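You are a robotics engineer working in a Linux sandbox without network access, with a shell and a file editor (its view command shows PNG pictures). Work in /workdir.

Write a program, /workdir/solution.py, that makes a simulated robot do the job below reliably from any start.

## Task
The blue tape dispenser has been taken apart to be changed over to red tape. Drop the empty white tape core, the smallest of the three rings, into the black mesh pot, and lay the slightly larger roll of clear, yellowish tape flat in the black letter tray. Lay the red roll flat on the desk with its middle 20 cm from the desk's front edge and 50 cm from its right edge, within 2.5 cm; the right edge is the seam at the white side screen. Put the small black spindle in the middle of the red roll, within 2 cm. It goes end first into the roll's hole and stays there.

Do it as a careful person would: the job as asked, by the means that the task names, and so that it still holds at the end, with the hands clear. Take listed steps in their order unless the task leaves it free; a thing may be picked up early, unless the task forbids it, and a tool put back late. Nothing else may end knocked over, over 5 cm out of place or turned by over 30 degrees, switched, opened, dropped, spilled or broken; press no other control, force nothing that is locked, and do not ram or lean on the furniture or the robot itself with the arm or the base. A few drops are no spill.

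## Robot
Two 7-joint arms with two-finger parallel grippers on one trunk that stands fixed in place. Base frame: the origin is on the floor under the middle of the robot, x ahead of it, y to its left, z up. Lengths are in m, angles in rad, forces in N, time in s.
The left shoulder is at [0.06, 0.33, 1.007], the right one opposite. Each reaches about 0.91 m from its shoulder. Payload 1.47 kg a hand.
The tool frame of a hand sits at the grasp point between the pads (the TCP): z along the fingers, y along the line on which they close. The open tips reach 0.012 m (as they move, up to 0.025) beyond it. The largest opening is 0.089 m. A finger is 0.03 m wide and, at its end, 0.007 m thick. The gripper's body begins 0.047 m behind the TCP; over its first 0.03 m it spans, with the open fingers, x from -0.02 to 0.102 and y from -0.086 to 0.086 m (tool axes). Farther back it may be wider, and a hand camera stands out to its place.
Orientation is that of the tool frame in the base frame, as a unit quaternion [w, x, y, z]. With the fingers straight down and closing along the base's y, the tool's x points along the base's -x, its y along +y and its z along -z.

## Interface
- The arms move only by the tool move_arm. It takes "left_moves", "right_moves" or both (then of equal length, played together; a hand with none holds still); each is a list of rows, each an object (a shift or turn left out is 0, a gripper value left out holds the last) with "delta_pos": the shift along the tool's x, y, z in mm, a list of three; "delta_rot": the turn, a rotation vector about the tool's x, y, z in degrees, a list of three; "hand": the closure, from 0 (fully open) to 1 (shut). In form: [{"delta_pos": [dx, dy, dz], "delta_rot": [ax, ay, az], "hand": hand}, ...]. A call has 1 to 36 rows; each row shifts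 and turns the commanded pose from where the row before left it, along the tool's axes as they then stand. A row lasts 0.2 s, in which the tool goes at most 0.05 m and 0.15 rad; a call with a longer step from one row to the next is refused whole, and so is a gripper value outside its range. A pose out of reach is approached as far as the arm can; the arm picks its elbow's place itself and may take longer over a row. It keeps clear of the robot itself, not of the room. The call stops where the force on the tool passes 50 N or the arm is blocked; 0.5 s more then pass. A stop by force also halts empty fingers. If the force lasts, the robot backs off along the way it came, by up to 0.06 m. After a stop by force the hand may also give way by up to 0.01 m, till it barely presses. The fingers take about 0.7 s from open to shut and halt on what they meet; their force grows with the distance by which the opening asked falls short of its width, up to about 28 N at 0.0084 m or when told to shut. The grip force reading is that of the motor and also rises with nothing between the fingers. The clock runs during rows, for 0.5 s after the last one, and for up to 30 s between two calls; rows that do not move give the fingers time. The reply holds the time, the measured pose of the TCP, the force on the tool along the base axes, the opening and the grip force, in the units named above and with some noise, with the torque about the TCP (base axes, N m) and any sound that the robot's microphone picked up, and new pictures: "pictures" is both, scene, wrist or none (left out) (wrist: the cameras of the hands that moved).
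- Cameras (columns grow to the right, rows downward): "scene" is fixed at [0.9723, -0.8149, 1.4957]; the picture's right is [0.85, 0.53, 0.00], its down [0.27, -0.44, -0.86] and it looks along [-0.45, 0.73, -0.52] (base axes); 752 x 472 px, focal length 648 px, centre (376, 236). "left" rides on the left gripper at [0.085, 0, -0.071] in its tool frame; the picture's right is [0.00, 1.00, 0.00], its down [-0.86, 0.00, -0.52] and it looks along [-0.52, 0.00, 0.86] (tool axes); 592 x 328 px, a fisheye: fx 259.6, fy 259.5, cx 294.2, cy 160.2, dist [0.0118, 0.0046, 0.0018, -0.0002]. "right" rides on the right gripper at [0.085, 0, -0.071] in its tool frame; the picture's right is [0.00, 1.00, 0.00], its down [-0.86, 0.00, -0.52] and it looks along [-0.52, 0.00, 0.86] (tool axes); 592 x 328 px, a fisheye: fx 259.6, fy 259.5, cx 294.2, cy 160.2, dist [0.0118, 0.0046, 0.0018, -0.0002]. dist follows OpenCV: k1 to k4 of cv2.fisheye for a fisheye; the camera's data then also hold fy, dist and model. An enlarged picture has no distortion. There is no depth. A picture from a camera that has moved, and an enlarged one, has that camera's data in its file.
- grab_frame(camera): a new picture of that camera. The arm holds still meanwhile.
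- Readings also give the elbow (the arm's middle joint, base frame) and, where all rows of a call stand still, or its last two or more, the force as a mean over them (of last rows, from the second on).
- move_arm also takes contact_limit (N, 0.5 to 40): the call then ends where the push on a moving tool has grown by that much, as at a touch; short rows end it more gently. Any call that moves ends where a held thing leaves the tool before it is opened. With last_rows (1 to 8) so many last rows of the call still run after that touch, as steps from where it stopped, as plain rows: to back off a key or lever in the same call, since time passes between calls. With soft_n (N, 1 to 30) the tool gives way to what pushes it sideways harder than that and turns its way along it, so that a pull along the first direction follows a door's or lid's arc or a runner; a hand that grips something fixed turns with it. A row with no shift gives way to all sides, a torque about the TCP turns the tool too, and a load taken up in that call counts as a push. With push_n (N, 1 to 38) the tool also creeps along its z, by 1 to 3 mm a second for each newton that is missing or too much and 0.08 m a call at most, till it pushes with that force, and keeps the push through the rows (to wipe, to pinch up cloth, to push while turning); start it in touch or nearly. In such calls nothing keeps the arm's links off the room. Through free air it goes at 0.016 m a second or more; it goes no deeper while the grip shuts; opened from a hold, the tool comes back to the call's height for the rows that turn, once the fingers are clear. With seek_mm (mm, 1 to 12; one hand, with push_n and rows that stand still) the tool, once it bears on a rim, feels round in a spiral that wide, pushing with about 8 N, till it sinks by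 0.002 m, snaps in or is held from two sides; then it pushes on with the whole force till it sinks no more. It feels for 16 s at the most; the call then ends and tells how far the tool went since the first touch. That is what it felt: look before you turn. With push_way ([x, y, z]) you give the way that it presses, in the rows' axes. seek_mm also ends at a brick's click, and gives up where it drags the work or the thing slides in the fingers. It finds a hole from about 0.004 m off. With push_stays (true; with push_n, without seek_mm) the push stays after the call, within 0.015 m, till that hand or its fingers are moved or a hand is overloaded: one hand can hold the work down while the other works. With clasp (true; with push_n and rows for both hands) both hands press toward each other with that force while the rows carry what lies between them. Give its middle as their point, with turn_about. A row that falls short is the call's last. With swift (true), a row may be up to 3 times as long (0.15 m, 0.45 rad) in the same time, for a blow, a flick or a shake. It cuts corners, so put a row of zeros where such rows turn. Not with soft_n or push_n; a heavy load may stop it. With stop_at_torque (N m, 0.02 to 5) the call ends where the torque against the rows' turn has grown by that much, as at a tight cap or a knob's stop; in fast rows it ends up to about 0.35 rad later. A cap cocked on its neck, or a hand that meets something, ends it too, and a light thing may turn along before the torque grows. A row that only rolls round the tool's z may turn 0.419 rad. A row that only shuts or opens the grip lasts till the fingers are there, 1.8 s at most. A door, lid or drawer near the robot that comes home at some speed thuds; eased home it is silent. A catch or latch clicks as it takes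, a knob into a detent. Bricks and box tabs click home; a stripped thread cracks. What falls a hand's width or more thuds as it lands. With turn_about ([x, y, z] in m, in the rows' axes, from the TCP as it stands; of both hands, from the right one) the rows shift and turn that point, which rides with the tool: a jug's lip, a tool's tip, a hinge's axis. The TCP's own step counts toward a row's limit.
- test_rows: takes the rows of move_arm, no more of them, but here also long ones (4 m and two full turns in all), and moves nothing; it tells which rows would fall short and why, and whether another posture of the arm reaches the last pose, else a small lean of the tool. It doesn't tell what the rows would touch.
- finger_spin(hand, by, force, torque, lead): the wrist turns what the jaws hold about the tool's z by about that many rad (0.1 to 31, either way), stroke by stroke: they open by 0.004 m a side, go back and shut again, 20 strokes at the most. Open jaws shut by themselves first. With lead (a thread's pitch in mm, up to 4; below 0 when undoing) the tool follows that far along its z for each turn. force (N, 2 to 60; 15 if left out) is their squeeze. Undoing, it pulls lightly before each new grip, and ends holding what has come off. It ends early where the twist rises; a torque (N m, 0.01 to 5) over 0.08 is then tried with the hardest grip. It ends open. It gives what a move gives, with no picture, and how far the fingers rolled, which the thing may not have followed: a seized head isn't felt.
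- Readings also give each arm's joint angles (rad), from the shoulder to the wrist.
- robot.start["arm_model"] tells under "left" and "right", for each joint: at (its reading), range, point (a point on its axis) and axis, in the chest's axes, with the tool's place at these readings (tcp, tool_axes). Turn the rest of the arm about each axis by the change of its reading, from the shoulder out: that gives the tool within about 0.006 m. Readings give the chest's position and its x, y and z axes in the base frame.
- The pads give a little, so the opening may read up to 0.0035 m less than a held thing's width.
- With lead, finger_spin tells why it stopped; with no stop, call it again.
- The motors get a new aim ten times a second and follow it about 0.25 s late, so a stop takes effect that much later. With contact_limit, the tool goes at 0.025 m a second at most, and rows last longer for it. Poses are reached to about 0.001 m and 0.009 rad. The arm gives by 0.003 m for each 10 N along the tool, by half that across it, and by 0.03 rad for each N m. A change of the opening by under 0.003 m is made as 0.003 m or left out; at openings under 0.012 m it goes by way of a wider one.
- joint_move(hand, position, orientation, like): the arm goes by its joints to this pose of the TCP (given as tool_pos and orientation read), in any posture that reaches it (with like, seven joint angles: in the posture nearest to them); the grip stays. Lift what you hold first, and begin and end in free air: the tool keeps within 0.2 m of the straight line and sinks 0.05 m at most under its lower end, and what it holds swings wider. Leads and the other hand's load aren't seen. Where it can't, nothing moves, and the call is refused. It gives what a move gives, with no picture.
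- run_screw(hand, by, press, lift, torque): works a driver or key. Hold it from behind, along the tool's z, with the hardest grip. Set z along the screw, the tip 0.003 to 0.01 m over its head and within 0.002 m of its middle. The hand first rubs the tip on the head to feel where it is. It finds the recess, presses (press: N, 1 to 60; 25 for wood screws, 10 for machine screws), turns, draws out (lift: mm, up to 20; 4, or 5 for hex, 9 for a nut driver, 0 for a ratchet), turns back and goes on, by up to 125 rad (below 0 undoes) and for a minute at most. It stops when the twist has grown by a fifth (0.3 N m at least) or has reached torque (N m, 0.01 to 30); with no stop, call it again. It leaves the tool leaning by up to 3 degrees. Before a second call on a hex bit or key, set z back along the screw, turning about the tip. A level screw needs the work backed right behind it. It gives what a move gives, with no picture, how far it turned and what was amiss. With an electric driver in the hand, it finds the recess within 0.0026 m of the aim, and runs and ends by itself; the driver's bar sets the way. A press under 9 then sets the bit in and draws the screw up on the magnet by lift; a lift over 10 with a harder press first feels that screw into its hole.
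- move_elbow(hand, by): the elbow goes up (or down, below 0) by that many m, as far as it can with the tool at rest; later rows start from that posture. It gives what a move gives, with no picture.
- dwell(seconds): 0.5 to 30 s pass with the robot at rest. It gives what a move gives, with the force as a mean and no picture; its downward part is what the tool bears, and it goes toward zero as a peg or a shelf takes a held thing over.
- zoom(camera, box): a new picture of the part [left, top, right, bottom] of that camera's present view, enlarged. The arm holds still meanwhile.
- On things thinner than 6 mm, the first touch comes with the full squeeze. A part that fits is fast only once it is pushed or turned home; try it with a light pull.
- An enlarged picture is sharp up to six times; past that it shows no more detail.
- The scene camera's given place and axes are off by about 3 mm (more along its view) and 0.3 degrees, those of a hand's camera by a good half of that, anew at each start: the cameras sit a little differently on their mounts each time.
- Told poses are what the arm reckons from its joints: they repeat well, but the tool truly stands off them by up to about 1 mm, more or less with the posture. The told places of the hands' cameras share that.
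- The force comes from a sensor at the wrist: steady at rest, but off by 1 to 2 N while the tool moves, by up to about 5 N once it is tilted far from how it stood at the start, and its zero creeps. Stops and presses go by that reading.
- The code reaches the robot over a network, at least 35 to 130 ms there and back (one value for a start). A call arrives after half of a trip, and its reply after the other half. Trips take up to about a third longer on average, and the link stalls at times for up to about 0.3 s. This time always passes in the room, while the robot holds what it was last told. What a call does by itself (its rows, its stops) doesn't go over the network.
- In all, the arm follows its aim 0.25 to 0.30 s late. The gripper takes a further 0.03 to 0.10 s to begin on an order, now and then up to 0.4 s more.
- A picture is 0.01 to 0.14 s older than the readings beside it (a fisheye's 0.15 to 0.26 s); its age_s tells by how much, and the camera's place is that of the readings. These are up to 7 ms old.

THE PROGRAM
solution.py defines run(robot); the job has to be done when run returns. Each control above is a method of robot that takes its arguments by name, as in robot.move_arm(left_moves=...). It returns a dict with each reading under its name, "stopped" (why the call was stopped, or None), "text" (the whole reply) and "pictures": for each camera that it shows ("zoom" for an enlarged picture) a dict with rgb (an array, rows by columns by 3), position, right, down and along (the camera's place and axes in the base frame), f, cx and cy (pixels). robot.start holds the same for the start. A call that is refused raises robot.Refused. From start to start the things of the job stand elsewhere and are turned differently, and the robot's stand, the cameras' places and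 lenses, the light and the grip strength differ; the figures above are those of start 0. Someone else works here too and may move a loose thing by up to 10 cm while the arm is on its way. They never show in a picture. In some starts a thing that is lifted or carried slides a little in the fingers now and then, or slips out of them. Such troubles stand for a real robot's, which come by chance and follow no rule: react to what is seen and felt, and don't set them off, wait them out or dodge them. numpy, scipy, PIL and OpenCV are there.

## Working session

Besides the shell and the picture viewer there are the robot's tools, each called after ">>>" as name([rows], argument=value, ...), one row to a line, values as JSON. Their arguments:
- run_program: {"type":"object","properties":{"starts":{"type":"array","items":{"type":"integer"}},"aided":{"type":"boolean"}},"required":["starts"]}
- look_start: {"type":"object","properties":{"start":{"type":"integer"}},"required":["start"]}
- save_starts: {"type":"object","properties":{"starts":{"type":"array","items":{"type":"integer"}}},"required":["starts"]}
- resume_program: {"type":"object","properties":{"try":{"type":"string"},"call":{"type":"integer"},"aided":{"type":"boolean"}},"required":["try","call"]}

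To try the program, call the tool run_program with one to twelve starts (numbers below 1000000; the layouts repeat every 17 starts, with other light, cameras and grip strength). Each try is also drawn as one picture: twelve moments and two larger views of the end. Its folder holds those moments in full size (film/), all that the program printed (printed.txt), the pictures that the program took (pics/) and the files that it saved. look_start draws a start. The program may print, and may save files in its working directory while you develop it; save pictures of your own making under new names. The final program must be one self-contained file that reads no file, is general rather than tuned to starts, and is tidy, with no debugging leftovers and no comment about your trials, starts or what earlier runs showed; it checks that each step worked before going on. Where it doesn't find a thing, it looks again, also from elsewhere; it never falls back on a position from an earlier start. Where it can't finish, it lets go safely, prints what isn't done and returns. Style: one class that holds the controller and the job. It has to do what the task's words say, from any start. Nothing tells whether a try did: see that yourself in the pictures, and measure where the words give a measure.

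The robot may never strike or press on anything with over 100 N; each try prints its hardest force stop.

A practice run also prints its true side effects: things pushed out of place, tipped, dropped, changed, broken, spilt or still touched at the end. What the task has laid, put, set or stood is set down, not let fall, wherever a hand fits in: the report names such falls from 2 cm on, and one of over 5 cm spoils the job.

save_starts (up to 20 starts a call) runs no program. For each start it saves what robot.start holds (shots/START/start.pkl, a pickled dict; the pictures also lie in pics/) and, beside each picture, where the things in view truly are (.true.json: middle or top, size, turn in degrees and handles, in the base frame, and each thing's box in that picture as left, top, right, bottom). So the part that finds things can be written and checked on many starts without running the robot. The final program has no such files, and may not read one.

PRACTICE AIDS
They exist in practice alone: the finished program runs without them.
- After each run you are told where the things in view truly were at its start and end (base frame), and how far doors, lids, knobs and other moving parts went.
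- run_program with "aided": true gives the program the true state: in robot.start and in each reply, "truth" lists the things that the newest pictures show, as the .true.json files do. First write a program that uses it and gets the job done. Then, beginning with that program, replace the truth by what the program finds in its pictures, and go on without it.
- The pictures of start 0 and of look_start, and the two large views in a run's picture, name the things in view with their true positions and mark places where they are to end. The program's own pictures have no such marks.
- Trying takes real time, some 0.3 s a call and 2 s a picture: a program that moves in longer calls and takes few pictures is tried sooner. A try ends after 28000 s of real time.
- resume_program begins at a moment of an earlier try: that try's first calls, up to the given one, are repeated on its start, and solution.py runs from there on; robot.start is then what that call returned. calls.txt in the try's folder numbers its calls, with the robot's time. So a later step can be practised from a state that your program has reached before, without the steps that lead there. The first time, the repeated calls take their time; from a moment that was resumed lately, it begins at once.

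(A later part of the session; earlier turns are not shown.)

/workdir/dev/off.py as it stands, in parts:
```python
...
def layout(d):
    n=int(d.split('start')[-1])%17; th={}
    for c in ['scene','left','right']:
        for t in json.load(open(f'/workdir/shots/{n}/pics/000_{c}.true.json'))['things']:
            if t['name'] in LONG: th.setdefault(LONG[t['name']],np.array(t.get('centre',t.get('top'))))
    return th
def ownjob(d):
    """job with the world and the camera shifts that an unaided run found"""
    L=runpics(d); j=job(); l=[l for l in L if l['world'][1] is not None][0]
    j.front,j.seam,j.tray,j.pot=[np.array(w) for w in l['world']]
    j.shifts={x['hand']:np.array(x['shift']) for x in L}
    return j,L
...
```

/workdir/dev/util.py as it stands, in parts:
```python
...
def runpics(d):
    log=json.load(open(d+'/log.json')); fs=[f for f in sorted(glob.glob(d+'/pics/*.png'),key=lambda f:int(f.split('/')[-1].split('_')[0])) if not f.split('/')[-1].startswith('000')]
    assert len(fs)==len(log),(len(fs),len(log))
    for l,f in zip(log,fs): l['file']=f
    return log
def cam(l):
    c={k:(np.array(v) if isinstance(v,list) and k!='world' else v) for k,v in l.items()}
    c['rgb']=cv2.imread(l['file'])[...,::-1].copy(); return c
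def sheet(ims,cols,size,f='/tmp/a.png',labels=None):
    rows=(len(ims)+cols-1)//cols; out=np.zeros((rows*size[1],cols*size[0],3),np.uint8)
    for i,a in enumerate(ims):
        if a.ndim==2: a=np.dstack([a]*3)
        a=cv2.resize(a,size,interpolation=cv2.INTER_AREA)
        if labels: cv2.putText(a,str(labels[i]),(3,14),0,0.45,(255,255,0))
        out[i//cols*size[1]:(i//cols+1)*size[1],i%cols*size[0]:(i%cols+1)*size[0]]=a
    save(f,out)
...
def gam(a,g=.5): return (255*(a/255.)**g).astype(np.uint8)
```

>>> run_program(starts=[4000,4001,4002,4003,4004,4005,4006,4007,4008,4009,4010,4011])

```text
start 4000: the program ran to its end; ended at 258 s after 153 calls; force stops 0; side effects: none; picture: runs/015_start4000/film.png
truly, at the start (base frame, m): empty tape core middle [0.51, 0.15, 0.756], turned 137.0 degrees; pen pot middle [0.491, 0.25, 0.799], turned 126.0 degrees; clear tape roll middle [0.801, -0.072, 0.756], turned -90.0 degrees; letter tray middle [0.548, -0.308, 0.782], turned 155.0 degrees; red marking tape middle [0.475, -0.014, 0.756], turned 111.0 degrees; middle desk top [0.69, 0.08, 0.75], turned -90.0 degrees; tape spindle middle [0.616, -0.064, 0.765], turned 35.0 degrees
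truly, at the end (base frame, m): empty tape core middle [0.489, 0.251, 0.76], turned 167.0 degrees; pen pot middle [0.491, 0.25, 0.799], turned 126.0 degrees; clear tape roll middle [0.549, -0.306, 0.76], turned -106.0 degrees; letter tray middle [0.548, -0.308, 0.782], turned 155.0 degrees; red marking tape middle [0.604, 0.042, 0.756], turned 113.0 degrees; middle desk top [0.69, 0.08, 0.75], turned -90.0 degrees; tape spindle middle [0.604, 0.042, 0.765], turned 34.0 degrees; stapler arm middle [0.531, -0.65, 0.791], turned to -0.0 degrees (shut 0.0, open 9.0); eraser middle [0.54, 0.48, 0.756], turned -90.0 degrees; stapler middle [0.53, -0.65, 0.766], turned -20.0 degrees
truly, parts that move: stapler arm turns from 0 (shut) to 9 (open) degrees: -0 at the start, -0 to -0 on the way, -0 at the end; front right aerial turns from 0 (shut) to -75 (open) degrees: -16.2 at the start, -16.2 to -16.2 on the way, -16.2 at the end; pairing button slides from 0 (shut) to 2 (open) mm: -0 at the start, -0 to -0 on the way, -0 at the end; wi-fi button slides from 0 (shut) to 2 (open) mm: -0 at the start, -0 to -0 on the way, -0 at the end; router power button slides from 0 (shut) to 2 (open) mm: -0 at the start, -0 to -0 on the way, -0 at the end; right aerial turns from 0 (shut) to -75 (open) degrees: -5.1 at the start, -5.1 to -5.1 on the way, -5.1 at the end; cable flap turns from 0 (shut) to 100 (open) degrees: 27 at the start, 27 to 27 on the way, 27 at the end; socket switch turns from -9 (shut) to 9 (open) degrees: 9 at the start, 9 to 9 on the way, 9 at the end
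All four steps are done.

start 4001: the program ran to its end; ended at 250 s after 145 calls; force stops 0; side effects: none; picture: runs/015_start4001/film.png
truly, at the start (base frame, m): empty tape core middle [0.452, -0.001, 0.756], turned -4.0 degrees; pen pot middle [0.751, 0.505, 0.799], turned 15.0 degrees; clear tape roll middle [0.801, -0.072, 0.756], turned -90.0 degrees; letter tray middle [0.567, -0.313, 0.782], turned -80.0 degrees; red marking tape middle [0.704, 0.023, 0.756], turned 103.0 degrees; middle desk top [0.69, 0.08, 0.75], turned -90.0 degrees; tape spindle middle [0.689, 0.127, 0.765], turned -72.0 degrees
truly, at the end (base frame, m): empty tape core middle [0.751, 0.507, 0.76], turned 62.0 degrees; pen pot middle [0.751, 0.505, 0.799], turned 15.0 degrees; clear tape roll middle [0.564, -0.312, 0.76], turned -97.0 degrees; letter tray middle [0.567, -0.313, 0.782], turned -80.0 degrees; red marking tape middle [0.601, 0.039, 0.756], turned 101.0 degrees; middle desk top [0.69, 0.08, 0.75], turned -90.0 degrees; tape spindle middle [0.601, 0.039, 0.765], turned -92.0 degrees; stapler arm middle [0.531, -0.651, 0.791], turned to -0.0 degrees (shut 0.0, open 9.0); eraser middle [0.54, 0.48, 0.756], turned -90.0 degrees; stapler middle [0.53, -0.65, 0.766], turned -20.0 degrees
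truly, parts that move: stapler arm turns from 0 (shut) to 9 (open) degrees: -0 at the start, -0 to -0 on the way, -0 at the end; front right aerial turns from 0 (shut) to -75 (open) degrees: -16.2 at the start, -16.2 to -16.2 on the way, -16.2 at the end; pairing button slides from 0 (shut) to 2 (open) mm: -0 at the start, -0 to -0 on the way, -0 at the end; wi-fi button slides from 0 (shut) to 2 (open) mm: -0 at the start, -0 to -0 on the way, -0 at the end; router power button slides from 0 (shut) to 2 (open) mm: -0 at the start, -0 to -0 on the way, -0 at the end; right aerial turns from 0 (shut) to -75 (open) degrees: -5.1 at the start, -5.1 to -5.1 on the way, -5.1 at the end; tape end slides from 0 (shut) to 90 (open) mm: 0 at the start, 0 to 0 on the way, 0 at the end; cable flap turns from 0 (shut) to 100 (open) degrees: 27 at the start, 27 to 27 on the way, 27 at the end
All four steps are done.

start 4002: the program ran to its end; ended at 260 s after 151 calls; force stops 0; side effects: none; picture: runs/015_start4002/film.png
truly, at the start (base frame, m): empty tape core middle [0.503, -0.067, 0.756], turned -167.0 degrees; pen pot middle [0.665, 0.16, 0.799], turned 150.0 degrees; clear tape roll middle [0.801, -0.122, 0.756], turned -90.0 degrees; letter tray middle [0.64, -0.3, 0.782], turned -90.0 degrees; red marking tape middle [0.538, 0.183, 0.756], turned 2.0 degrees; middle desk top [0.69, 0.03, 0.75], turned -90.0 degrees; tape spindle middle [0.738, -0.025, 0.765], turned -133.0 degrees
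truly, at the end (base frame, m): empty tape core middle [0.664, 0.161, 0.76], turned -151.0 degrees; pen pot middle [0.665, 0.16, 0.799], turned 150.0 degrees; clear tape roll middle [0.64, -0.297, 0.76], turned -42.0 degrees; letter tray middle [0.64, -0.3, 0.782], turned -90.0 degrees; red marking tape middle [0.6, -0.007, 0.756], turned 28.0 degrees; middle desk top [0.69, 0.03, 0.75], turned -90.0 degrees; tape spindle middle [0.6, -0.007, 0.765], turned -157.0 degrees; stapler arm middle [0.531, -0.7, 0.791], turned to -0.0 degrees (shut 0.0, open 9.0); eraser middle [0.54, 0.43, 0.756], turned -90.0 degrees; stapler middle [0.53, -0.7, 0.766], turned -20.0 degrees
truly, parts that move: stapler arm turns from 0 (shut) to 9 (open) degrees: -0 at the start, -0 to -0 on the way, -0 at the end; front right aerial turns from 0 (shut) to -75 (open) degrees: -16.2 at the start, -16.2 to -16.2 on the way, -16.2 at the end; wi-fi button slides from 0 (shut) to 2 (open) mm: -0 at the start, -0 to -0 on the way, -0 at the end; pairing button slides from 0 (shut) to 2 (open) mm: -0 at the start, -0 to -0 on the way, -0 at the end; router power button slides from 0 (shut) to 2 (open) mm: -0 at the start, -0 to -0 on the way, -0 at the end; right aerial turns from 0 (shut) to -75 (open) degrees: -5.1 at the start, -5.1 to -5.1 on the way, -5.1 at the end; cable flap turns from 0 (shut) to 100 (open) degrees: 27 at the start, 27 to 27 on the way, 27 at the end; tape end slides from 0 (shut) to 90 (open) mm: 0 at the start, 0 to 0 on the way, 0 at the end
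All four steps are done.

start 4003: the program ran to its end; ended at 253 s after 147 calls; force stops 0; side effects: none; picture: runs/015_start4003/film.png
truly, at the start (base frame, m): empty tape core middle [0.55, 0.026, 0.756], turned -112.0 degrees; pen pot middle [0.443, 0.292, 0.799], turned 41.0 degrees; clear tape roll middle [0.801, -0.072, 0.756], turned -90.0 degrees; letter tray middle [0.57, -0.247, 0.782], turned -177.0 degrees; red marking tape middle [0.554, 0.398, 0.756], turned -7.0 degrees; middle desk top [0.69, 0.08, 0.75], turned -90.0 degrees; tape spindle middle [0.646, 0.254, 0.765], turned 160.0 degrees
truly, at the end (base frame, m): empty tape core middle [0.44, 0.293, 0.76], turned -86.0 degrees; pen pot middle [0.443, 0.292, 0.799], turned 41.0 degrees; clear tape roll middle [0.57, -0.247, 0.76], turned -100.0 degrees; letter tray middle [0.57, -0.247, 0.782], turned -177.0 degrees; red marking tape middle [0.604, 0.038, 0.756], turned -42.0 degrees; middle desk top [0.69, 0.08, 0.75], turned -90.0 degrees; tape spindle middle [0.604, 0.038, 0.765], turned 150.0 degrees; stapler arm middle [0.531, -0.651, 0.791], turned to -0.0 degrees (shut 0.0, open 9.0); eraser middle [0.54, 0.48, 0.756], turned -90.0 degrees; stapler middle [0.53, -0.65, 0.766], turned -20.0 degrees
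truly, parts that move: stapler arm turns from 0 (shut) to 9 (open) degrees: -0 at the start, -0 to -0 on the way, -0 at the end; front right aerial turns from 0 (shut) to -75 (open) degrees: -16.2 at the start, -16.2 to -16.2 on the way, -16.2 at the end; pairing button slides from 0 (shut) to 2 (open) mm: -0 at the start, -0 to -0 on the way, -0 at the end; wi-fi button slides from 0 (shut) to 2 (open) mm: -0 at the start, -0 to -0 on the way, -0 at the end; router power button slides from 0 (shut) to 2 (open) mm: -0 at the start, -0 to -0 on the way, -0 at the end; right aerial turns from 0 (shut) to -75 (open) degrees: -5.1 at the start, -5.1 to -5.1 on the way, -5.1 at the end; tape end slides from 0 (shut) to 90 (open) mm: 0 at the start, 0 to 0 on the way, 0 at the end; cable flap turns from 0 (shut) to 100 (open) degrees: 27 at the start, 27 to 27 on the way, 27 at the end
All four steps are done.

start 4004: the program ran to its end; ended at 282 s after 167 calls; force stops 0; side effects: none; picture: runs/015_start4004/film.png
truly, at the start (base frame, m): empty tape core middle [0.376, -0.219, 0.756], turned 1.0 degrees; pen pot middle [0.595, 0.237, 0.799], turned -35.0 degrees; clear tape roll middle [0.751, -0.122, 0.756], turned -90.0 degrees; letter tray middle [0.546, -0.333, 0.782], turned 0.0 degrees; red marking tape middle [0.552, 0.134, 0.756], turned -90.0 degrees; middle desk top [0.64, 0.03, 0.75], turned -90.0 degrees; tape spindle middle [0.595, 0.041, 0.765], turned 158.0 degrees
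truly, at the end (base frame, m): empty tape core middle [0.595, 0.238, 0.76], turned 180.0 degrees; pen pot middle [0.595, 0.237, 0.799], turned -35.0 degrees; clear tape roll middle [0.545, -0.334, 0.76], turned -108.0 degrees; letter tray middle [0.546, -0.333, 0.782], turned 0.0 degrees; red marking tape middle [0.555, -0.008, 0.756], turned -134.0 degrees; middle desk top [0.64, 0.03, 0.75], turned -90.0 degrees; tape spindle middle [0.555, -0.008, 0.765], turned 147.0 degrees; eraser middle [0.49, 0.43, 0.756], turned -90.0 degrees; stapler arm middle [0.481, -0.701, 0.791], turned to -0.0 degrees (shut 0.0, open 9.0); stapler middle [0.48, -0.7, 0.766], turned -20.0 degrees
truly, parts that move: stapler arm turns from 0 (shut) to 9 (open) degrees: -0 at the start, -0 to -0 on the way, -0 at the end; front right aerial turns from 0 (shut) to -75 (open) degrees: -16.2 at the start, -16.2 to -16.2 on the way, -16.2 at the end; wi-fi button slides from 0 (shut) to 2 (open) mm: -0 at the start, -0 to -0 on the way, -0 at the end; pairing button slides from 0 (shut) to 2 (open) mm: -0 at the start, -0 to -0 on the way, -0 at the end; router power button slides from 0 (shut) to 2 (open) mm: -0 at the start, -0 to -0 on the way, -0 at the end; right aerial turns from 0 (shut) to -75 (open) degrees: -5.1 at the start, -5.1 to -5.1 on the way, -5.1 at the end; left aerial turns from 0 (shut) to -75 (open) degrees: -11.8 at the start, -11.8 to -11.8 on the way, -11.8 at the end; front left aerial turns from 0 (shut) to 75 (open) degrees: 63.7 at the start, 63.7 to 63.7 on the way, 63.7 at the end
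All four steps are done.

start 4005: the program ran to its end; ended at 257 s after 145 calls; force stops 0; side effects: none; picture: runs/015_start4005/film.png
truly, at the start (base frame, m): empty tape core middle [0.449, 0.214, 0.756], turned 78.0 degrees; pen pot middle [0.653, 0.582, 0.799], turned -14.0 degrees; clear tape roll middle [0.801, -0.022, 0.756], turned -90.0 degrees; letter tray middle [0.574, -0.167, 0.782], turned -178.0 degrees; red marking tape middle [0.68, 0.341, 0.756], turned -46.0 degrees; middle desk top [0.69, 0.13, 0.75], turned -90.0 degrees; tape spindle middle [0.68, 0.153, 0.765], turned 14.0 degrees; eraser middle [0.54, 0.53, 0.756], turned -90.0 degrees
truly, at the end (base frame, m): empty tape core middle [0.652, 0.584, 0.76], turned 41.0 degrees; pen pot middle [0.653, 0.582, 0.799], turned -14.0 degrees; clear tape roll middle [0.571, -0.167, 0.76], turned -115.0 degrees; letter tray middle [0.574, -0.167, 0.782], turned -178.0 degrees; red marking tape middle [0.6, 0.09, 0.756], turned -101.0 degrees; middle desk top [0.69, 0.13, 0.75], turned -90.0 degrees; tape spindle middle [0.6, 0.09, 0.765], turned -3.0 degrees; stapler arm middle [0.531, -0.601, 0.791], turned to -0.0 degrees (shut 0.0, open 9.0); eraser middle [0.54, 0.53, 0.756], turned -90.0 degrees; stapler middle [0.53, -0.6, 0.766], turned -20.0 degrees
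truly, parts that move: stapler arm turns from 0 (shut) to 9 (open) degrees: -0 at the start, -0 to -0 on the way, -0 at the end; front right aerial turns from 0 (shut) to -75 (open) degrees: -16.2 at the start, -16.2 to -16.2 on the way, -16.2 at the end; pairing button slides from 0 (shut) to 2 (open) mm: -0 at the start, -0 to -0 on the way, -0 at the end; wi-fi button slides from 0 (shut) to 2 (open) mm: -0 at the start, -0 to -0 on the way, -0 at the end; right aerial turns from 0 (shut) to -75 (open) degrees: -5.1 at the start, -5.1 to -5.1 on the way, -5.1 at the end; router power button slides from 0 (shut) to 2 (open) mm: -0 at the start, -0 to -0 on the way, -0 at the end; tape end slides from 0 (shut) to 90 (open) mm: 0 at the start, 0 to 0 on the way, 0 at the end; cable flap turns from 0 (shut) to 100 (open) degrees: 27 at the start, 27 to 27 on the way, 27 at the end
All four steps are done.

start 4006: the program ran to its end; ended at 247 s after 141 calls; force stops 0; side effects: none; picture: runs/015_start4006/film.png
truly, at the start (base frame, m): empty tape core middle [0.444, 0.195, 0.756], turned -91.0 degrees; pen pot middle [0.564, 0.335, 0.799], turned 17.0 degrees; clear tape roll middle [0.801, -0.022, 0.756], turned -90.0 degrees; letter tray middle [0.64, -0.2, 0.782], turned -90.0 degrees; red marking tape middle [0.492, 0.063, 0.756], turned 35.0 degrees; middle desk top [0.69, 0.13, 0.75], turned -90.0 degrees; tape spindle middle [0.739, 0.199, 0.765], turned -14.0 degrees
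truly, at the end (base frame, m): empty tape core middle [0.563, 0.335, 0.76], turned -72.0 degrees; pen pot middle [0.564, 0.335, 0.799], turned 17.0 degrees; clear tape roll middle [0.643, -0.199, 0.76], turned -66.0 degrees; letter tray middle [0.64, -0.2, 0.782], turned -90.0 degrees; red marking tape middle [0.601, 0.09, 0.756], turned 44.0 degrees; middle desk top [0.69, 0.13, 0.75], turned -90.0 degrees; tape spindle middle [0.601, 0.09, 0.765], turned -27.0 degrees; stapler arm middle [0.531, -0.601, 0.791], turned to -0.0 degrees (shut 0.0, open 9.0); eraser middle [0.54, 0.53, 0.756], turned -90.0 degrees; stapler middle [0.53, -0.6, 0.766], turned -20.0 degrees
truly, parts that move: stapler arm turns from 0 (shut) to 9 (open) degrees: -0 at the start, -0 to -0 on the way, -0 at the end; front right aerial turns from 0 (shut) to -75 (open) degrees: -16.2 at the start, -16.2 to -16.2 on the way, -16.2 at the end; pairing button slides from 0 (shut) to 2 (open) mm: -0 at the start, -0 to -0 on the way, -0 at the end; wi-fi button slides from 0 (shut) to 2 (open) mm: -0 at the start, -0 to -0 on the way, -0 at the end; right aerial turns from 0 (shut) to -75 (open) degrees: -5.1 at the start, -5.1 to -5.1 on the way, -5.1 at the end; router power button slides from 0 (shut) to 2 (open) mm: -0 at the start, -0 to -0 on the way, -0 at the end; tape end slides from 0 (shut) to 90 (open) mm: 0 at the start, 0 to 0 on the way, -0 at the end; cable flap turns from 0 (shut) to 100 (open) degrees: 27 at the start, 27 to 27 on the way, 27 at the end
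All four steps are done.

start 4007: the program ran to its end; ended at 304 s after 176 calls; force stops 0; side effects: none; picture: runs/015_start4007/film.png
truly, at the start (base frame, m): empty tape core middle [0.426, 0.094, 0.756], turned -155.0 degrees; pen pot middle [0.681, 0.56, 0.799], turned -43.0 degrees; clear tape roll middle [0.751, -0.022, 0.756], turned -90.0 degrees; letter tray middle [0.485, -0.186, 0.782], turned 85.0 degrees; red marking tape middle [0.471, 0.166, 0.756], turned 94.0 degrees; middle desk top [0.64, 0.13, 0.75], turned -90.0 degrees; tape spindle middle [0.607, 0.066, 0.765], turned 4.0 degrees
truly, at the end (base frame, m): empty tape core middle [0.691, 0.55, 0.76], turned -91.0 degrees; pen pot middle [0.681, 0.56, 0.799], turned -43.0 degrees; clear tape roll middle [0.487, -0.183, 0.76], turned -75.0 degrees; letter tray middle [0.485, -0.186, 0.782], turned 85.0 degrees; red marking tape middle [0.552, 0.092, 0.756], turned 89.0 degrees; middle desk top [0.64, 0.13, 0.75], turned -90.0 degrees; tape spindle middle [0.552, 0.092, 0.765], turned 25.0 degrees; stapler arm middle [0.481, -0.601, 0.791], turned to -0.0 degrees (shut 0.0, open 9.0); eraser middle [0.49, 0.53, 0.756], turned -90.0 degrees; stapler middle [0.48, -0.6, 0.766], turned -20.0 degrees; pen middle [0.58, -0.7, 0.755], turned -65.0 degrees; highlighter middle [0.64, -0.6, 0.759], turned -10.0 degrees
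truly, parts that move: stapler arm turns from 0 (shut) to 9 (open) degrees: -0 at the start, -0 to -0 on the way, -0 at the end; front right aerial turns from 0 (shut) to -75 (open) degrees: -16.2 at the start, -16.2 to -16.2 on the way, -16.2 at the end; pairing button slides from 0 (shut) to 2 (open) mm: -0 at the start, -0 to -0 on the way, -0 at the end; wi-fi button slides from 0 (shut) to 2 (open) mm: -0 at the start, -0 to -0 on the way, -0 at the end; right aerial turns from 0 (shut) to -75 (open) degrees: -5.1 at the start, -5.1 to -5.1 on the way, -5.1 at the end; router power button slides from 0 (shut) to 2 (open) mm: -0 at the start, -0 to -0 on the way, -0 at the end; tape end slides from 0 (shut) to 90 (open) mm: 0 at the start, 0 to 0 on the way, 0 at the end; cable flap turns from 0 (shut) to 100 (open) degrees: 27 at the start, 27 to 27 on the way, 27 at the end
Trouble: the red roll is not to be seen.
All four steps are done.

start 4008: the program ran to its end; ended at 260 s after 142 calls; force stops 0; side effects: none; picture: runs/015_start4008/film.png
truly, at the start (base frame, m): empty tape core middle [0.654, -0.102, 0.756], turned -45.0 degrees; pen pot middle [0.611, 0.159, 0.799], turned -56.0 degrees; clear tape roll middle [0.801, -0.122, 0.756], turned -90.0 degrees; letter tray middle [0.64, -0.3, 0.782], turned -90.0 degrees; red marking tape middle [0.724, 0.285, 0.756], turned 36.0 degrees; middle desk top [0.69, 0.03, 0.75], turned -90.0 degrees; tape spindle middle [0.681, -0.016, 0.765], turned -31.0 degrees
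truly, at the end (base frame, m): empty tape core middle [0.612, 0.16, 0.76], turned -10.0 degrees; pen pot middle [0.611, 0.159, 0.799], turned -56.0 degrees; clear tape roll middle [0.643, -0.299, 0.76], turned -44.0 degrees; letter tray middle [0.64, -0.3, 0.782], turned -90.0 degrees; red marking tape middle [0.601, -0.01, 0.756], turned 7.0 degrees; middle desk top [0.69, 0.03, 0.75], turned -90.0 degrees; tape spindle middle [0.602, -0.01, 0.765], turned -34.0 degrees; stapler arm middle [0.531, -0.7, 0.791], turned to -0.0 degrees (shut 0.0, open 9.0); eraser middle [0.54, 0.43, 0.756], turned -90.0 degrees; stapler middle [0.53, -0.7, 0.766], turned -20.0 degrees
truly, parts that move: stapler arm turns from 0 (shut) to 9 (open) degrees: -0 at the start, -0 to -0 on the way, -0 at the end; front right aerial turns from 0 (shut) to -75 (open) degrees: -16.2 at the start, -16.2 to -16.2 on the way, -16.2 at the end; wi-fi button slides from 0 (shut) to 2 (open) mm: -0 at the start, -0 to -0 on the way, -0 at the end; pairing button slides from 0 (shut) to 2 (open) mm: -0 at the start, -0 to -0 on the way, -0 at the end; router power button slides from 0 (shut) to 2 (open) mm: -0 at the start, -0 to -0 on the way, -0 at the end; right aerial turns from 0 (shut) to -75 (open) degrees: -5.1 at the start, -5.1 to -5.1 on the way, -5.1 at the end; cable flap turns from 0 (shut) to 100 (open) degrees: 27 at the start, 27 to 27 on the way, 27 at the end; tape end slides from 0 (shut) to 90 (open) mm: 0 at the start, 0 to 0 on the way, 0 at the end
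All four steps are done.

start 4009: the program ran to its end; ended at 251 s after 145 calls; force stops 0; side effects: none; picture: runs/015_start4009/film.png
truly, at the start (base frame, m): empty tape core middle [0.391, -0.023, 0.756], turned -23.0 degrees; pen pot middle [0.438, 0.204, 0.799], turned -95.0 degrees; clear tape roll middle [0.751, -0.072, 0.756], turned -90.0 degrees; letter tray middle [0.531, -0.26, 0.782], turned 88.0 degrees; red marking tape middle [0.709, 0.211, 0.756], turned -94.0 degrees; middle desk top [0.64, 0.08, 0.75], turned -90.0 degrees; tape spindle middle [0.664, 0.113, 0.765], turned 91.0 degrees
truly, at the end (base frame, m): empty tape core middle [0.437, 0.204, 0.76], turned -8.0 degrees; pen pot middle [0.438, 0.204, 0.799], turned -95.0 degrees; clear tape roll middle [0.53, -0.26, 0.76], turned -108.0 degrees; letter tray middle [0.531, -0.26, 0.782], turned 88.0 degrees; red marking tape middle [0.552, 0.039, 0.756], turned -115.0 degrees; middle desk top [0.64, 0.08, 0.75], turned -90.0 degrees; tape spindle middle [0.552, 0.039, 0.765], turned 81.0 degrees; stapler arm middle [0.481, -0.651, 0.791], turned to -0.0 degrees (shut 0.0, open 9.0); eraser middle [0.49, 0.48, 0.756], turned -90.0 degrees; stapler middle [0.48, -0.65, 0.766], turned -20.0 degrees; highlighter middle [0.64, -0.65, 0.759], turned -10.0 degrees
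truly, parts that move: stapler arm turns from 0 (shut) to 9 (open) degrees: -0 at the start, -0 to -0 on the way, -0 at the end; front right aerial turns from 0 (shut) to -75 (open) degrees: -16.2 at the start, -16.2 to -16.2 on the way, -16.2 at the end; pairing button slides from 0 (shut) to 2 (open) mm: -0 at the start, -0 to -0 on the way, -0 at the end; wi-fi button slides from 0 (shut) to 2 (open) mm: -0 at the start, -0 to -0 on the way, -0 at the end; right aerial turns from 0 (shut) to -75 (open) degrees: -5.1 at the start, -5.1 to -5.1 on the way, -5.1 at the end; router power button slides from 0 (shut) to 2 (open) mm: -0 at the start, -0 to -0 on the way, -0 at the end; cable flap turns from 0 (shut) to 100 (open) degrees: 27 at the start, 27 to 27 on the way, 27 at the end; tape end slides from 0 (shut) to 90 (open) mm: 0 at the start, 0 to 0 on the way, 0 at the end
All four steps are done.

start 4010: the program ran to its end; ended at 251 s after 148 calls; force stops 0; side effects: none; picture: runs/015_start4010/film.png
truly, at the start (base frame, m): empty tape core middle [0.475, 0.007, 0.756], turned -82.0 degrees; pen pot middle [0.551, 0.272, 0.799], turned 170.0 degrees; clear tape roll middle [0.801, -0.072, 0.756], turned -90.0 degrees; letter tray middle [0.64, -0.25, 0.782], turned -90.0 degrees; red marking tape middle [0.437, 0.295, 0.756], turned 49.0 degrees; middle desk top [0.69, 0.08, 0.75], turned -90.0 degrees; tape spindle middle [0.43, 0.128, 0.765], turned 122.0 degrees; eraser middle [0.54, 0.48, 0.756], turned -90.0 degrees
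truly, at the end (base frame, m): empty tape core middle [0.549, 0.273, 0.76], turned -54.0 degrees; pen pot middle [0.551, 0.272, 0.799], turned 170.0 degrees; clear tape roll middle [0.641, -0.249, 0.76], turned -60.0 degrees; letter tray middle [0.64, -0.25, 0.782], turned -90.0 degrees; red marking tape middle [0.6, 0.041, 0.756], turned -13.0 degrees; middle desk top [0.69, 0.08, 0.75], turned -90.0 degrees; tape spindle middle [0.6, 0.041, 0.765], turned 143.0 degrees; stapler arm middle [0.531, -0.651, 0.791], turned to -0.0 degrees (shut 0.0, open 9.0); eraser middle [0.54, 0.48, 0.756], turned -90.0 degrees; stapler middle [0.53, -0.65, 0.766], turned -20.0 degrees
truly, parts that move: stapler arm turns from 0 (shut) to 9 (open) degrees: -0 at the start, -0 to -0 on the way, -0 at the end; front right aerial turns from 0 (shut) to -75 (open) degrees: -16.2 at the start, -16.2 to -16.2 on the way, -16.2 at the end; pairing button slides from 0 (shut) to 2 (open) mm: -0 at the start, -0 to -0 on the way, -0 at the end; wi-fi button slides from 0 (shut) to 2 (open) mm: -0 at the start, -0 to -0 on the way, -0 at the end; router power button slides from 0 (shut) to 2 (open) mm: -0 at the start, -0 to -0 on the way, -0 at the end; right aerial turns from 0 (shut) to -75 (open) degrees: -5.1 at the start, -5.1 to -5.1 on the way, -5.1 at the end; cable flap turns from 0 (shut) to 100 (open) degrees: 27 at the start, 27 to 27 on the way, 27 at the end; tape end slides from 0 (shut) to 90 (open) mm: 0 at the start, 0 to 0 on the way, 0 at the end
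All four steps are done.

start 4011: the program ran to its end; ended at 258 s after 149 calls; force stops 0; side effects: none; picture: runs/015_start4011/film.png
truly, at the start (base frame, m): empty tape core middle [0.458, -0.047, 0.756], turned -162.0 degrees; pen pot middle [0.57, 0.295, 0.799], turned 141.0 degrees; clear tape roll middle [0.801, -0.072, 0.756], turned -90.0 degrees; letter tray middle [0.559, -0.305, 0.782], turned -96.0 degrees; red marking tape middle [0.746, 0.247, 0.756], turned 5.0 degrees; middle desk top [0.69, 0.08, 0.75], turned -90.0 degrees; tape spindle middle [0.476, 0.082, 0.765], turned 34.0 degrees
truly, at the end (base frame, m): empty tape core middle [0.568, 0.296, 0.76], turned -119.0 degrees; pen pot middle [0.57, 0.295, 0.799], turned 141.0 degrees; clear tape roll middle [0.559, -0.304, 0.76], turned -106.0 degrees; letter tray middle [0.559, -0.305, 0.782], turned -96.0 degrees; red marking tape middle [0.601, 0.039, 0.756], turned -16.0 degrees; middle desk top [0.69, 0.08, 0.75], turned -90.0 degrees; tape spindle middle [0.601, 0.039, 0.765], turned 26.0 degrees; stapler arm middle [0.531, -0.651, 0.791], turned to -0.0 degrees (shut 0.0, open 9.0); eraser middle [0.54, 0.48, 0.756], turned -90.0 degrees; stapler middle [0.53, -0.65, 0.766], turned -20.0 degrees
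truly, parts that move: stapler arm turns from 0 (shut) to 9 (open) degrees: -0 at the start, -0 to -0 on the way, -0 at the end; front right aerial turns from 0 (shut) to -75 (open) degrees: -16.2 at the start, -16.2 to -16.2 on the way, -16.2 at the end; pairing button slides from 0 (shut) to 2 (open) mm: -0 at the start, -0 to -0 on the way, -0 at the end; wi-fi button slides from 0 (shut) to 2 (open) mm: -0 at the start, -0 to -0 on the way, -0 at the end; router power button slides from 0 (shut) to 2 (open) mm: -0 at the start, -0 to -0 on the way, -0 at the end; right aerial turns from 0 (shut) to -75 (open) degrees: -5.1 at the start, -5.1 to -5.1 on the way, -5.1 at the end; cable flap turns from 0 (shut) to 100 (open) degrees: 27 at the start, 27 to 27 on the way, 27 at the end; socket switch turns from -9 (shut) to 9 (open) degrees: 9 at the start, 9 to 9 on the way, 9 at the end
All four steps are done.
```

```bash
cd /workdir; cat > /tmp/tr.sh <<'E'
#!/bin/bash
grep -v "gap \|find_front\|find_seam\|stopped .*as much as was asked" $1/trace.txt | sed 's/((0.0000 0.0150) (0.0000 0.0105) (0.4500 0.0146) (1.5708 0.0118))//' | cut -c1-${2:-190}
E
chmod +x /tmp/tr.sh; /tmp/tr.sh runs/015_start4007 | head -24; for d in runs/015_*; do echo $d $(grep "look_at" $d/trace.txt | awk '$NF>0.004{print $5,$6,$NF}') $(grep -c SOUND $d/trace.txt) $(grep "touch_down" $d/trace.txt | awk '{print $NF}') $(grep -h "seat_pose" $d/trace.txt | sed 's/.*) -> .*\] \[/[/') ; done
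```

```text
26 #26 p16 find_tray ([0.602, 0.05, 0.75] 0.5500) -> ([0.4853, -0.1827, 1.4707] 0.8790)
26 #26 p16 find_pot ([0.602, 0.05, 0.75] 0.6000) -> ([0.6819, 0.5585] 0.4595)
41 #29 p17 find_spindles ([0.6058, 0.067, 0.765] 0.0300 ) -> ((0.9786 [0.6078, 0.0666, 0.765] [0.0, 0.0, 1.0]))
41 #29 p17 survey ((0.0000 0.0000)) -> None
41     {red roll:[0.4715, 0.1669, 0.756] core:[0.4268, 0.095, 0.756] clear roll:[0.7507, -0.0209, 0.756] spindle:[0.6078, 0.0666, 0.765]} [0.0, 0.0, 1.0] {left:[0.0039, -0.0034, -0.007] righ
48 #32 p18 find_pot ([0.6819, 0.5585] 0.1200) -> ([0.6756, 0.5489] 0.1390)
48 #32 p18 note_pot (left) -> False
48 #33 p19 find_rings ([0.4268, 0.095, 0.756] 0.1300) -> ((0.9953 core [0.4271, 0.0938, 0.756]) (0.9933 red roll [0.4716, 0.1656, 0.756]))
48 #33 p19 look_at (left core 0.1300) -> 0.0012
54 #36 p20 find_rings ([0.4271, 0.0938, 0.756] 0.0200) -> ((0.9942 core [0.4268, 0.0938, 0.756]))
54 #36 p20 look_at (left core 0.0200) -> 0.0003
61 #39 p20 take (core False) -> (left [0.0003, 0.0, 0.0221] [0.6789, 0.5568, 0.8759, 0.5267, 0.1396, 0.0])
69 #41 p20 carry (left core [0.0003, 0.0, 0.0221] [0.6789, 0.5568, 0.9259, 0.5267, 0.1396, 0.0]) -> None
69 #42 p21 find_pot ([0.6819, 0.5585] 0.1200) -> ([0.6807, 0.5606] 0.5996)
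69 #42 p21 note_pot (left) -> True
74 #44 p21 carry (left core [0.0003, 0.0, 0.0221] [0.6778, 0.5589, 0.8759, 0.5302, 0.1396, 0.0]) -> None
74 #45 p22 find_pot ([0.6808, 0.5606] 0.1200) -> ([0.6837, 0.5613] 0.4992)
74 #45 p22 note_pot (left) -> True
84 #52 p23 find_rings ([0.6837, 0.5613] 0.0250) -> ((0.9997 core [0.6901, 0.55, 0.76]))
84 #52 p23 look_into_pot () -> None
84 #52 p23 do_step (core) -> None
93 #56 p24 find_pot ([0.6837, 0.5613] 0.1200) -> (None 0.0000)
93 #56 p24 note_pot (right) -> False
93 #57 p25 find_rings ([0.7507, -0.0209, 0.756] 0.1300) -> ((0.9720 clear roll [0.7508, -0.0214, 0.756]))
runs/015_start4000 1 0.0006 -0.0001 0.0043 [0.0007, 0.0009, 0.0241])
runs/015_start4001 (right clear 0.0046 1 -0.0017 -0.0002 0.0046 [0.0009, 0.0005, 0.0231])
runs/015_start4002 1 0.0001 0.0005 0.0046 [-0.0039, 0.0007, 0.0272])
runs/015_start4003 1 -0.0002 0.0002 0.0041 [-0.001, 0.0003, 0.0243])
runs/015_start4004 1 0.0001 -0.0010 0.0045 [-0.0003, 0.0012, 0.0248])
runs/015_start4005 0 0.0007 0.0002 0.0044 [-0.0012, 0.0003, 0.024])
runs/015_start4006 0 0.0005 0.0004 0.0047 [-0.0004, 0.0004, 0.0258])
runs/015_start4007 0 0.0004 -0.0005 0.0045 [0.0004, 0.0, 0.0238])
runs/015_start4008 (right clear 0.0047 1 -0.0009 0.0004 0.0050 [0.0001, 0.0008, 0.0257])
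runs/015_start4009 1 -0.0001 -0.0001 0.0059 [0.0013, 0.0004, 0.0219])
runs/015_start4010 1 -0.0001 0.0007 0.0041 [-0.0004, 0.0008, 0.0243])
runs/015_start4011 1 -0.0001 0.0001 0.0046 [-0.0006, -0.0005, 0.0232])
```

```bash
cd /workdir; /tmp/tr.sh runs/015_start4007 260 | sed -n '5p;25,62p' | grep -v "note_pot\|find_pot"; /tmp/tr.sh runs/015_start4004 | grep "take\|do_step\|survey\|RAISED"; cat > /tmp/s9.py <<'E'
import sys; sys.path.insert(0,'/workdir/dev')
from off import *
d='/workdir/runs/015_start4007'; L=runpics(d)
idx=[i for i,l in enumerate(L) if 'look_at' in l['tag']][4:9]
sheet([gam(cam(L[i])['rgb']) for i in idx],3,(592,296),labels=[f"p{i+1} {L[i]['tag']}" for i in idx])
E
python3 /tmp/s9.py
```

```text
41     {red roll:[0.4715, 0.1669, 0.756] core:[0.4268, 0.095, 0.756] clear roll:[0.7507, -0.0209, 0.756] spindle:[0.6078, 0.0666, 0.765]} [0.0, 0.0, 1.0] {left:[0.0039, -0.0034, -0.007] right:[-0.0034, 0.0018, 0.0025]}
93 #57 p25 look_at (right clear roll 0.1300) -> 0.0006
100 #60 p26 find_rings ([0.7508, -0.0214, 0.756] 0.0200) -> ((0.8976 clear roll [0.7509, -0.0216, 0.756]))
100 #60 p26 look_at (right clear roll 0.0200) -> 0.0002
105 #62 p26 take (clear roll False) -> (right [-0.003, 0.0, 0.0227] [0.4821, -0.1838, 0.7827, 0.3334, 0.2793, 0.0])
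114 #64 p26 carry (right clear roll [-0.003, 0.0, 0.0227] [0.4821, -0.1838, 0.8177, 0.3334, 0.2793, 0.0]) -> None
119 #66 p26 touch_down (right [0.4821, -0.1838, 0.7827, 0.3334, 0.2793, 0.0]) -> 0.0004
125 #70 p27 find_rings ([0.4853, -0.1827, 0.76] 0.0400) -> ((0.9946 clear roll [0.4865, -0.1826, 0.76]))
125 #70 p27 look_at (right clear roll 0.0400) -> 0.0011
125 #70 p27 do_step (clear roll) -> None
139 #77 p29 find_rings ([0.4715, 0.1669, 0.756] 0.1300) -> ((0.9963 red roll [0.4722, 0.1658, 0.756]))
139 #77 p29 look_at (left red roll 0.1300) -> 0.0013
146 #80 p30 find_rings ([0.4722, 0.1658, 0.756] 0.0200) -> ((0.9454 red roll [0.4722, 0.1655, 0.756]))
146 #80 p30 look_at (left red roll 0.0200) -> 0.0003
151 #82 p30 take (red roll False) -> (left [0.0, 0.0, 0.0186] [0.552, 0.091, 0.7746, -0.4522, 0.0, 0.0])
153 #83 p30 carry (left red roll [0.0, 0.0, 0.0186] [0.552, 0.091, 0.8096, -0.4522, 0.0, 0.0]) -> None
159 #85 p30 touch_down (left [0.552, 0.091, 0.7746, -0.4522, 0.0, 0.0]) -> -0.0005
164 #89 p31 find_rings ([0.552, 0.091, 0.756] 0.0400) -> ((0.9995 red roll [0.552, 0.0909, 0.756]))
164 #89 p31 look_at (left red roll 0.0400) -> 0.0001
164 #89 p31 do_step (red roll) -> None
173 #95 p33 find_spindles ([0.6078, 0.0666, 0.765] 0.1300 ) -> ((0.9700 [0.6065, 0.0668, 0.7605] [0.0, 0.0, 1.0]) (-0.0583 [0.5519, 0.0926, 0.7618] [0.9949, -0.1007, 0.0]))
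173 #95 p33 look_at (left spindle 0.1300) -> 0.0013
180 #99 p35 find_spindles ([0.6065, 0.0668, 0.765] 0.1300 ) -> ((0.9682 [0.6065, 0.0665, 0.7605] [0.0, 0.0, 1.0]) (0.0819 [0.5538, 0.0874, 0.7618] [0.1078, 0.9942, 0.0]))
180 #99 p35 look_at (left spindle 0.1300) -> 0.0003
189 #102 p36 find_spindles ([0.6065, 0.0665, 0.765] 0.0200 ) -> ((0.9134 [0.6075, 0.0654, 0.765] [0.0, 0.0, 1.0]))
189 #102 p36 look_at (left spindle 0.0200) -> 0.0015
197 #105 p36 take (spindle False) -> (left [0.0, 0.0, 0.0234] [0.552, 0.0909, 0.7884, -0.4523, 0.0, 0.0])
199 #106 p36 carry (left spindle [0.0, 0.0, 0.0234] [0.516, 0.1084, 0.8184, -0.4523, 0.0, 0.0] (red roll)) -> None
199 #107 p37 find_held_spindle ([0.0, 0.0, 0.0234]) -> (0.9269 [0.5159, 0.1087, 0.7942] [-0.0163, -0.0015, 0.9999])
199 #107 p37 find_rings ([0.552, 0.0909, 0.756] 0.0150) -> ((0.9988 red roll [0.5518, 0.0909, 0.756]))
199 #107 p37 seat_pose (left [0.0, 0.0, 0.0234]) -> ([0.5519, 0.0911, 0.7888, -0.4517, -0.0116, -0.0099] [0.0004, 0.0, 0.0238])
208 #111 p37 touch_down (left [0.5519, 0.0911, 0.7888, -0.4517, -0.0116, -0.0099]) -> 0.0045
218 #117 p38 find_rings ([0.5518, 0.0909, 0.756] 0.0200) -> ((0.7253 red roll [0.5533, 0.0917, 0.756]))
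38 #29 p17 survey ((0.0000 0.0000)) -> None
63 #42 p22 take (core False) -> (left [0.0, 0.0, 0.0199] [0.5814, 0.2158, 0.8739, -0.2156, 0.0, 0.0])
89 #57 p26 do_step (core) -> None
110 #67 p29 take (clear roll False) -> (right [0.0003, 0.0, 0.0214] [0.5421, -0.3338, 0.7812, -0.0078, 0.1396, 0.0])
129 #75 p30 do_step (clear roll) -> None
175 #103 p39 take (red roll False) -> (left [0.0, 0.0, 0.0186] [0.552, -0.012, 0.7746, -2.1782, 0.0, 0.0])
192 #111 p40 do_step (red roll) -> None
219 #124 p43 take (spindle False) -> (right [0.0, 0.0, 0.0234] [0.5542, -0.0124, 0.7884, 0.5711, 0.0, 0.0])
241 #136 p45 do_step (spindle) -> None
278 #166 p62 survey ((0.0400 -0.0700)) -> None
```

```bash
cd /workdir; /tmp/tr.sh runs/015_start4004 200 | grep -v "find_rings\|carry" | sed -n '1,44p'; python3 -c "
import sys; sys.path.insert(0,'/workdir/dev')
from off import *
print({k:np.round(v,3).tolist() for k,v in layout('start4004').items()})
for d in sorted(glob.glob('runs/01[125]_*')):
    j,L=ownjob(d); T=layout(d); print(d[-4:],np.round((j.pot-T['pot'][:2])*1000),np.round((j.tray[:2]-T['tray'][:2])*1000),[round(np.linalg.norm(s)*1000,1) for s in j.shifts.values()],end=' | ')
"
```

```text
22 #26 p16 find_tray ([0.602, 0.05, 0.75] 0.5500) -> ([0.5454, -0.3338, 0.0066] 0.7473)
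22 #26 p16 find_pot ([0.602, 0.05, 0.75] 0.6000) -> ([0.5955, 0.2366] 0.3851)
38 #29 p17 find_spindles ([0.5936, 0.0421, 0.765] 0.0300 ) -> ((0.9751 [0.5929, 0.0404, 0.7605] [0.0, 0.0, 1.0]))
38 #29 p17 survey ((0.0000 0.0000)) -> None
38     {red roll:[0.5523, 0.1331, 0.756] core:[0.3757, -0.2199, 0.756] clear roll:[0.7511, -0.1222, 0.756] spindle:[0.5929, 0.0404, 0.765]} [0.0, 0.0, 1.0] {left:[-0.003, -0.0008, 0.0027] right:[-0.00
46 #32 p18 find_pot ([0.5955, 0.2366] 0.1200) -> ([0.5814, 0.2158] 0.3700)
46 #32 p18 note_pot (left) -> True
46 #33 p19 look_at (left core 0.1300) -> 0.0010
52 #36 p20 find_pot ([0.5814, 0.2158] 0.1200) -> ([0.581, 0.2163] 0.3576)
52 #36 p20 note_pot (left) -> True
52 #37 p21 look_at (left core 0.1300) -> 0.0002
59 #40 p22 look_at (left core 0.0200) -> 0.0005
63 #42 p22 take (core False) -> (left [0.0, 0.0, 0.0199] [0.5814, 0.2158, 0.8739, -0.2156, 0.0, 0.0])
72 #45 p23 find_pot ([0.581, 0.2163] 0.1200) -> ([0.5946, 0.2368] 0.5614)
72 #45 p23 note_pot (left) -> True
74 #47 p24 find_pot ([0.5946, 0.2368] 0.1200) -> ([0.5947, 0.2371] 0.6042)
74 #47 p24 note_pot (left) -> True
79 #50 p25 find_pot ([0.5947, 0.2371] 0.1200) -> ([0.471, 0.2586] 0.1569)
79 #50 p25 note_pot (left) -> True
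80   SOUND heard: thud
89 #57 p26 look_into_pot () -> None
89 #57 p26 do_step (core) -> None
98 #61 p27 find_pot ([0.5946, 0.2372] 0.1200) -> ([0.6027, 0.2231] 0.1987)
98 #61 p27 note_pot (right) -> True
98 #62 p28 look_at (right clear roll 0.1300) -> 0.0012
105 #65 p29 look_at (right clear roll 0.0200) -> 0.0007
110 #67 p29 take (clear roll False) -> (right [0.0003, 0.0, 0.0214] [0.5421, -0.3338, 0.7812, -0.0078, 0.1396, 0.0])
124 #71 p29 touch_down (right [0.5421, -0.3338, 0.7812, -0.0078, 0.1396, 0.0]) -> 0.0001
129 #75 p30 look_at (right clear roll 0.0400) -> 0.0008
129 #75 p30 do_step (clear roll) -> None
141 #81 p31 find_pot ([0.5903, 0.2418] 0.1200) -> ([0.596, 0.2304] 0.6109)
141 #81 p31 note_pot (left) -> True
141 #82 p32 look_at (left red roll 0.1300) -> 0.0003
149 #86 p33 find_pot ([0.596, 0.2304] 0.1200) -> ([0.5967, 0.2407] 0.3213)
149 #86 p33 note_pot (left) -> True
149 #87 p34 look_at (left red roll 0.1300) -> 0.0004
155 #91 p35 find_pot ([0.5967, 0.2407] 0.1200) -> ([0.596, 0.2301] 0.5660)
155 #91 p35 note_pot (left) -> True
155 #92 p36 look_at (left red roll 0.1300) -> 0.0001
162 #96 p37 find_pot ([0.596, 0.2301] 0.1200) -> ([0.5961, 0.2298] 0.5947)
162 #96 p37 note_pot (left) -> True
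162 #97 p38 look_at (left red roll 0.1300) -> 0.0001
169 #100 p39 look_at (left red roll 0.0200) -> 0.0003
175 #103 p39 take (red roll False) -> (left [0.0, 0.0, 0.0186] [0.552, -0.012, 0.7746, -2.1782, 0.0, 0.0])
{'core': [0.376, -0.219, 0.756], 'pot': [0.595, 0.237, 0.799], 'clear': [0.751, -0.122, 0.756], 'tray': [0.546, -0.333, 0.782], 'red': [0.552, 0.134, 0.756], 'desk': [0.64, 0.03, 0.75], 'spindle': [0.595, 0.041, 0.765]}
2000 [-2.  1.] [0. 0.] [np.float64(1.1), np.float64(4.5)] | 2001 [-0.  1.] [-1.  1.] [np.float64(5.8), np.float64(4.0)] | 2002 [ 1. -1.] [ 1. -1.] [np.float64(4.2), np.float64(3.2)] | 2003 [ 0. -1.] [-2. -1.] [np.float64(2.7), np.float64(4.4)] | 2004 [1. 1.] [1. 1.] [np.float64(2.0), np.float64(3.4)] | 2005 [0. 3.] [12.  2.] [np.float64(2.0), np.float64(1.3)] | 2006 [1. 1.] [-1.  2.] [np.float64(1.0), np.float64(2.2)] | 2007 [1. 1.] [ 0. -0.] [np.float64(3.8), np.float64(5.2)] | 2008 [ 1. -0.] [-2.  1.] [np.float64(1.4), np.float64(0.9)] | 2009 [1. 1.] [1. 1.] [np.float64(3.0), np.float64(1.1)] | 2010 [-0.  1.] [ 1. -1.] [np.float64(3.7), np.float64(4.6)] | 2011 [0. 1.] [ 3. -2.] [np.float64(5.3), np.float64(2.7)] | 2012 [ 2. -0.] [2. 1.] [np.float64(7.2), np.float64(2.8)] | 2013 [ 0. -2.] [ 0. -1.] [np.float64(3.5), np.float64(1.2)] | 2014 [ 0. -1.] [-1. -1.] [np.float64(2.3), np.float64(4.1)] | 2015 [ 0. -1.] [-0.  3.] [np.float64(3.0), np.float64(8.7)] | 4000 [0. 2.] [2. 1.] [np.float64(0.8), np.float64(4.7)] | 4001 [1. 0.] [2. 1.] [np.float64(4.4), np.float64(1.0)] | 4002 [-2.  0.] [-1.  2.] [np.float64(2.9), np.float64(2.0)] | 4003 [2. 1.] [-1. -0.] [np.float64(3.3), np.float64(3.2)] | 4004 [ 1. -0.] [-1. -1.] [np.float64(4.1), np.float64(1.4)] | 4005 [-0.  2.] [-2. -0.] [np.float64(2.7), np.float64(1.9)] | 4006 [0. 1.] [0. 2.] [np.float64(5.0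), np.float64(3.4)] | 4007 [ 1. -1.] [0. 3.] [np.float64(9.1), np.float64(4.8)] | 4008 [2. 1.] [3. 2.] [np.float64(1.4), np.float64(3.2)] | 4009 [ 1. -1.] [-0.  0.] [np.float64(2.4), np.float64(0.7)] | 4010 [1. 1.] [0. 1.] [np.float64(2.2), np.float64(5.2)] | 4011 [-1.  3.] [0. 1.] [np.float64(4.8), np.float64(2.3)] | 
```

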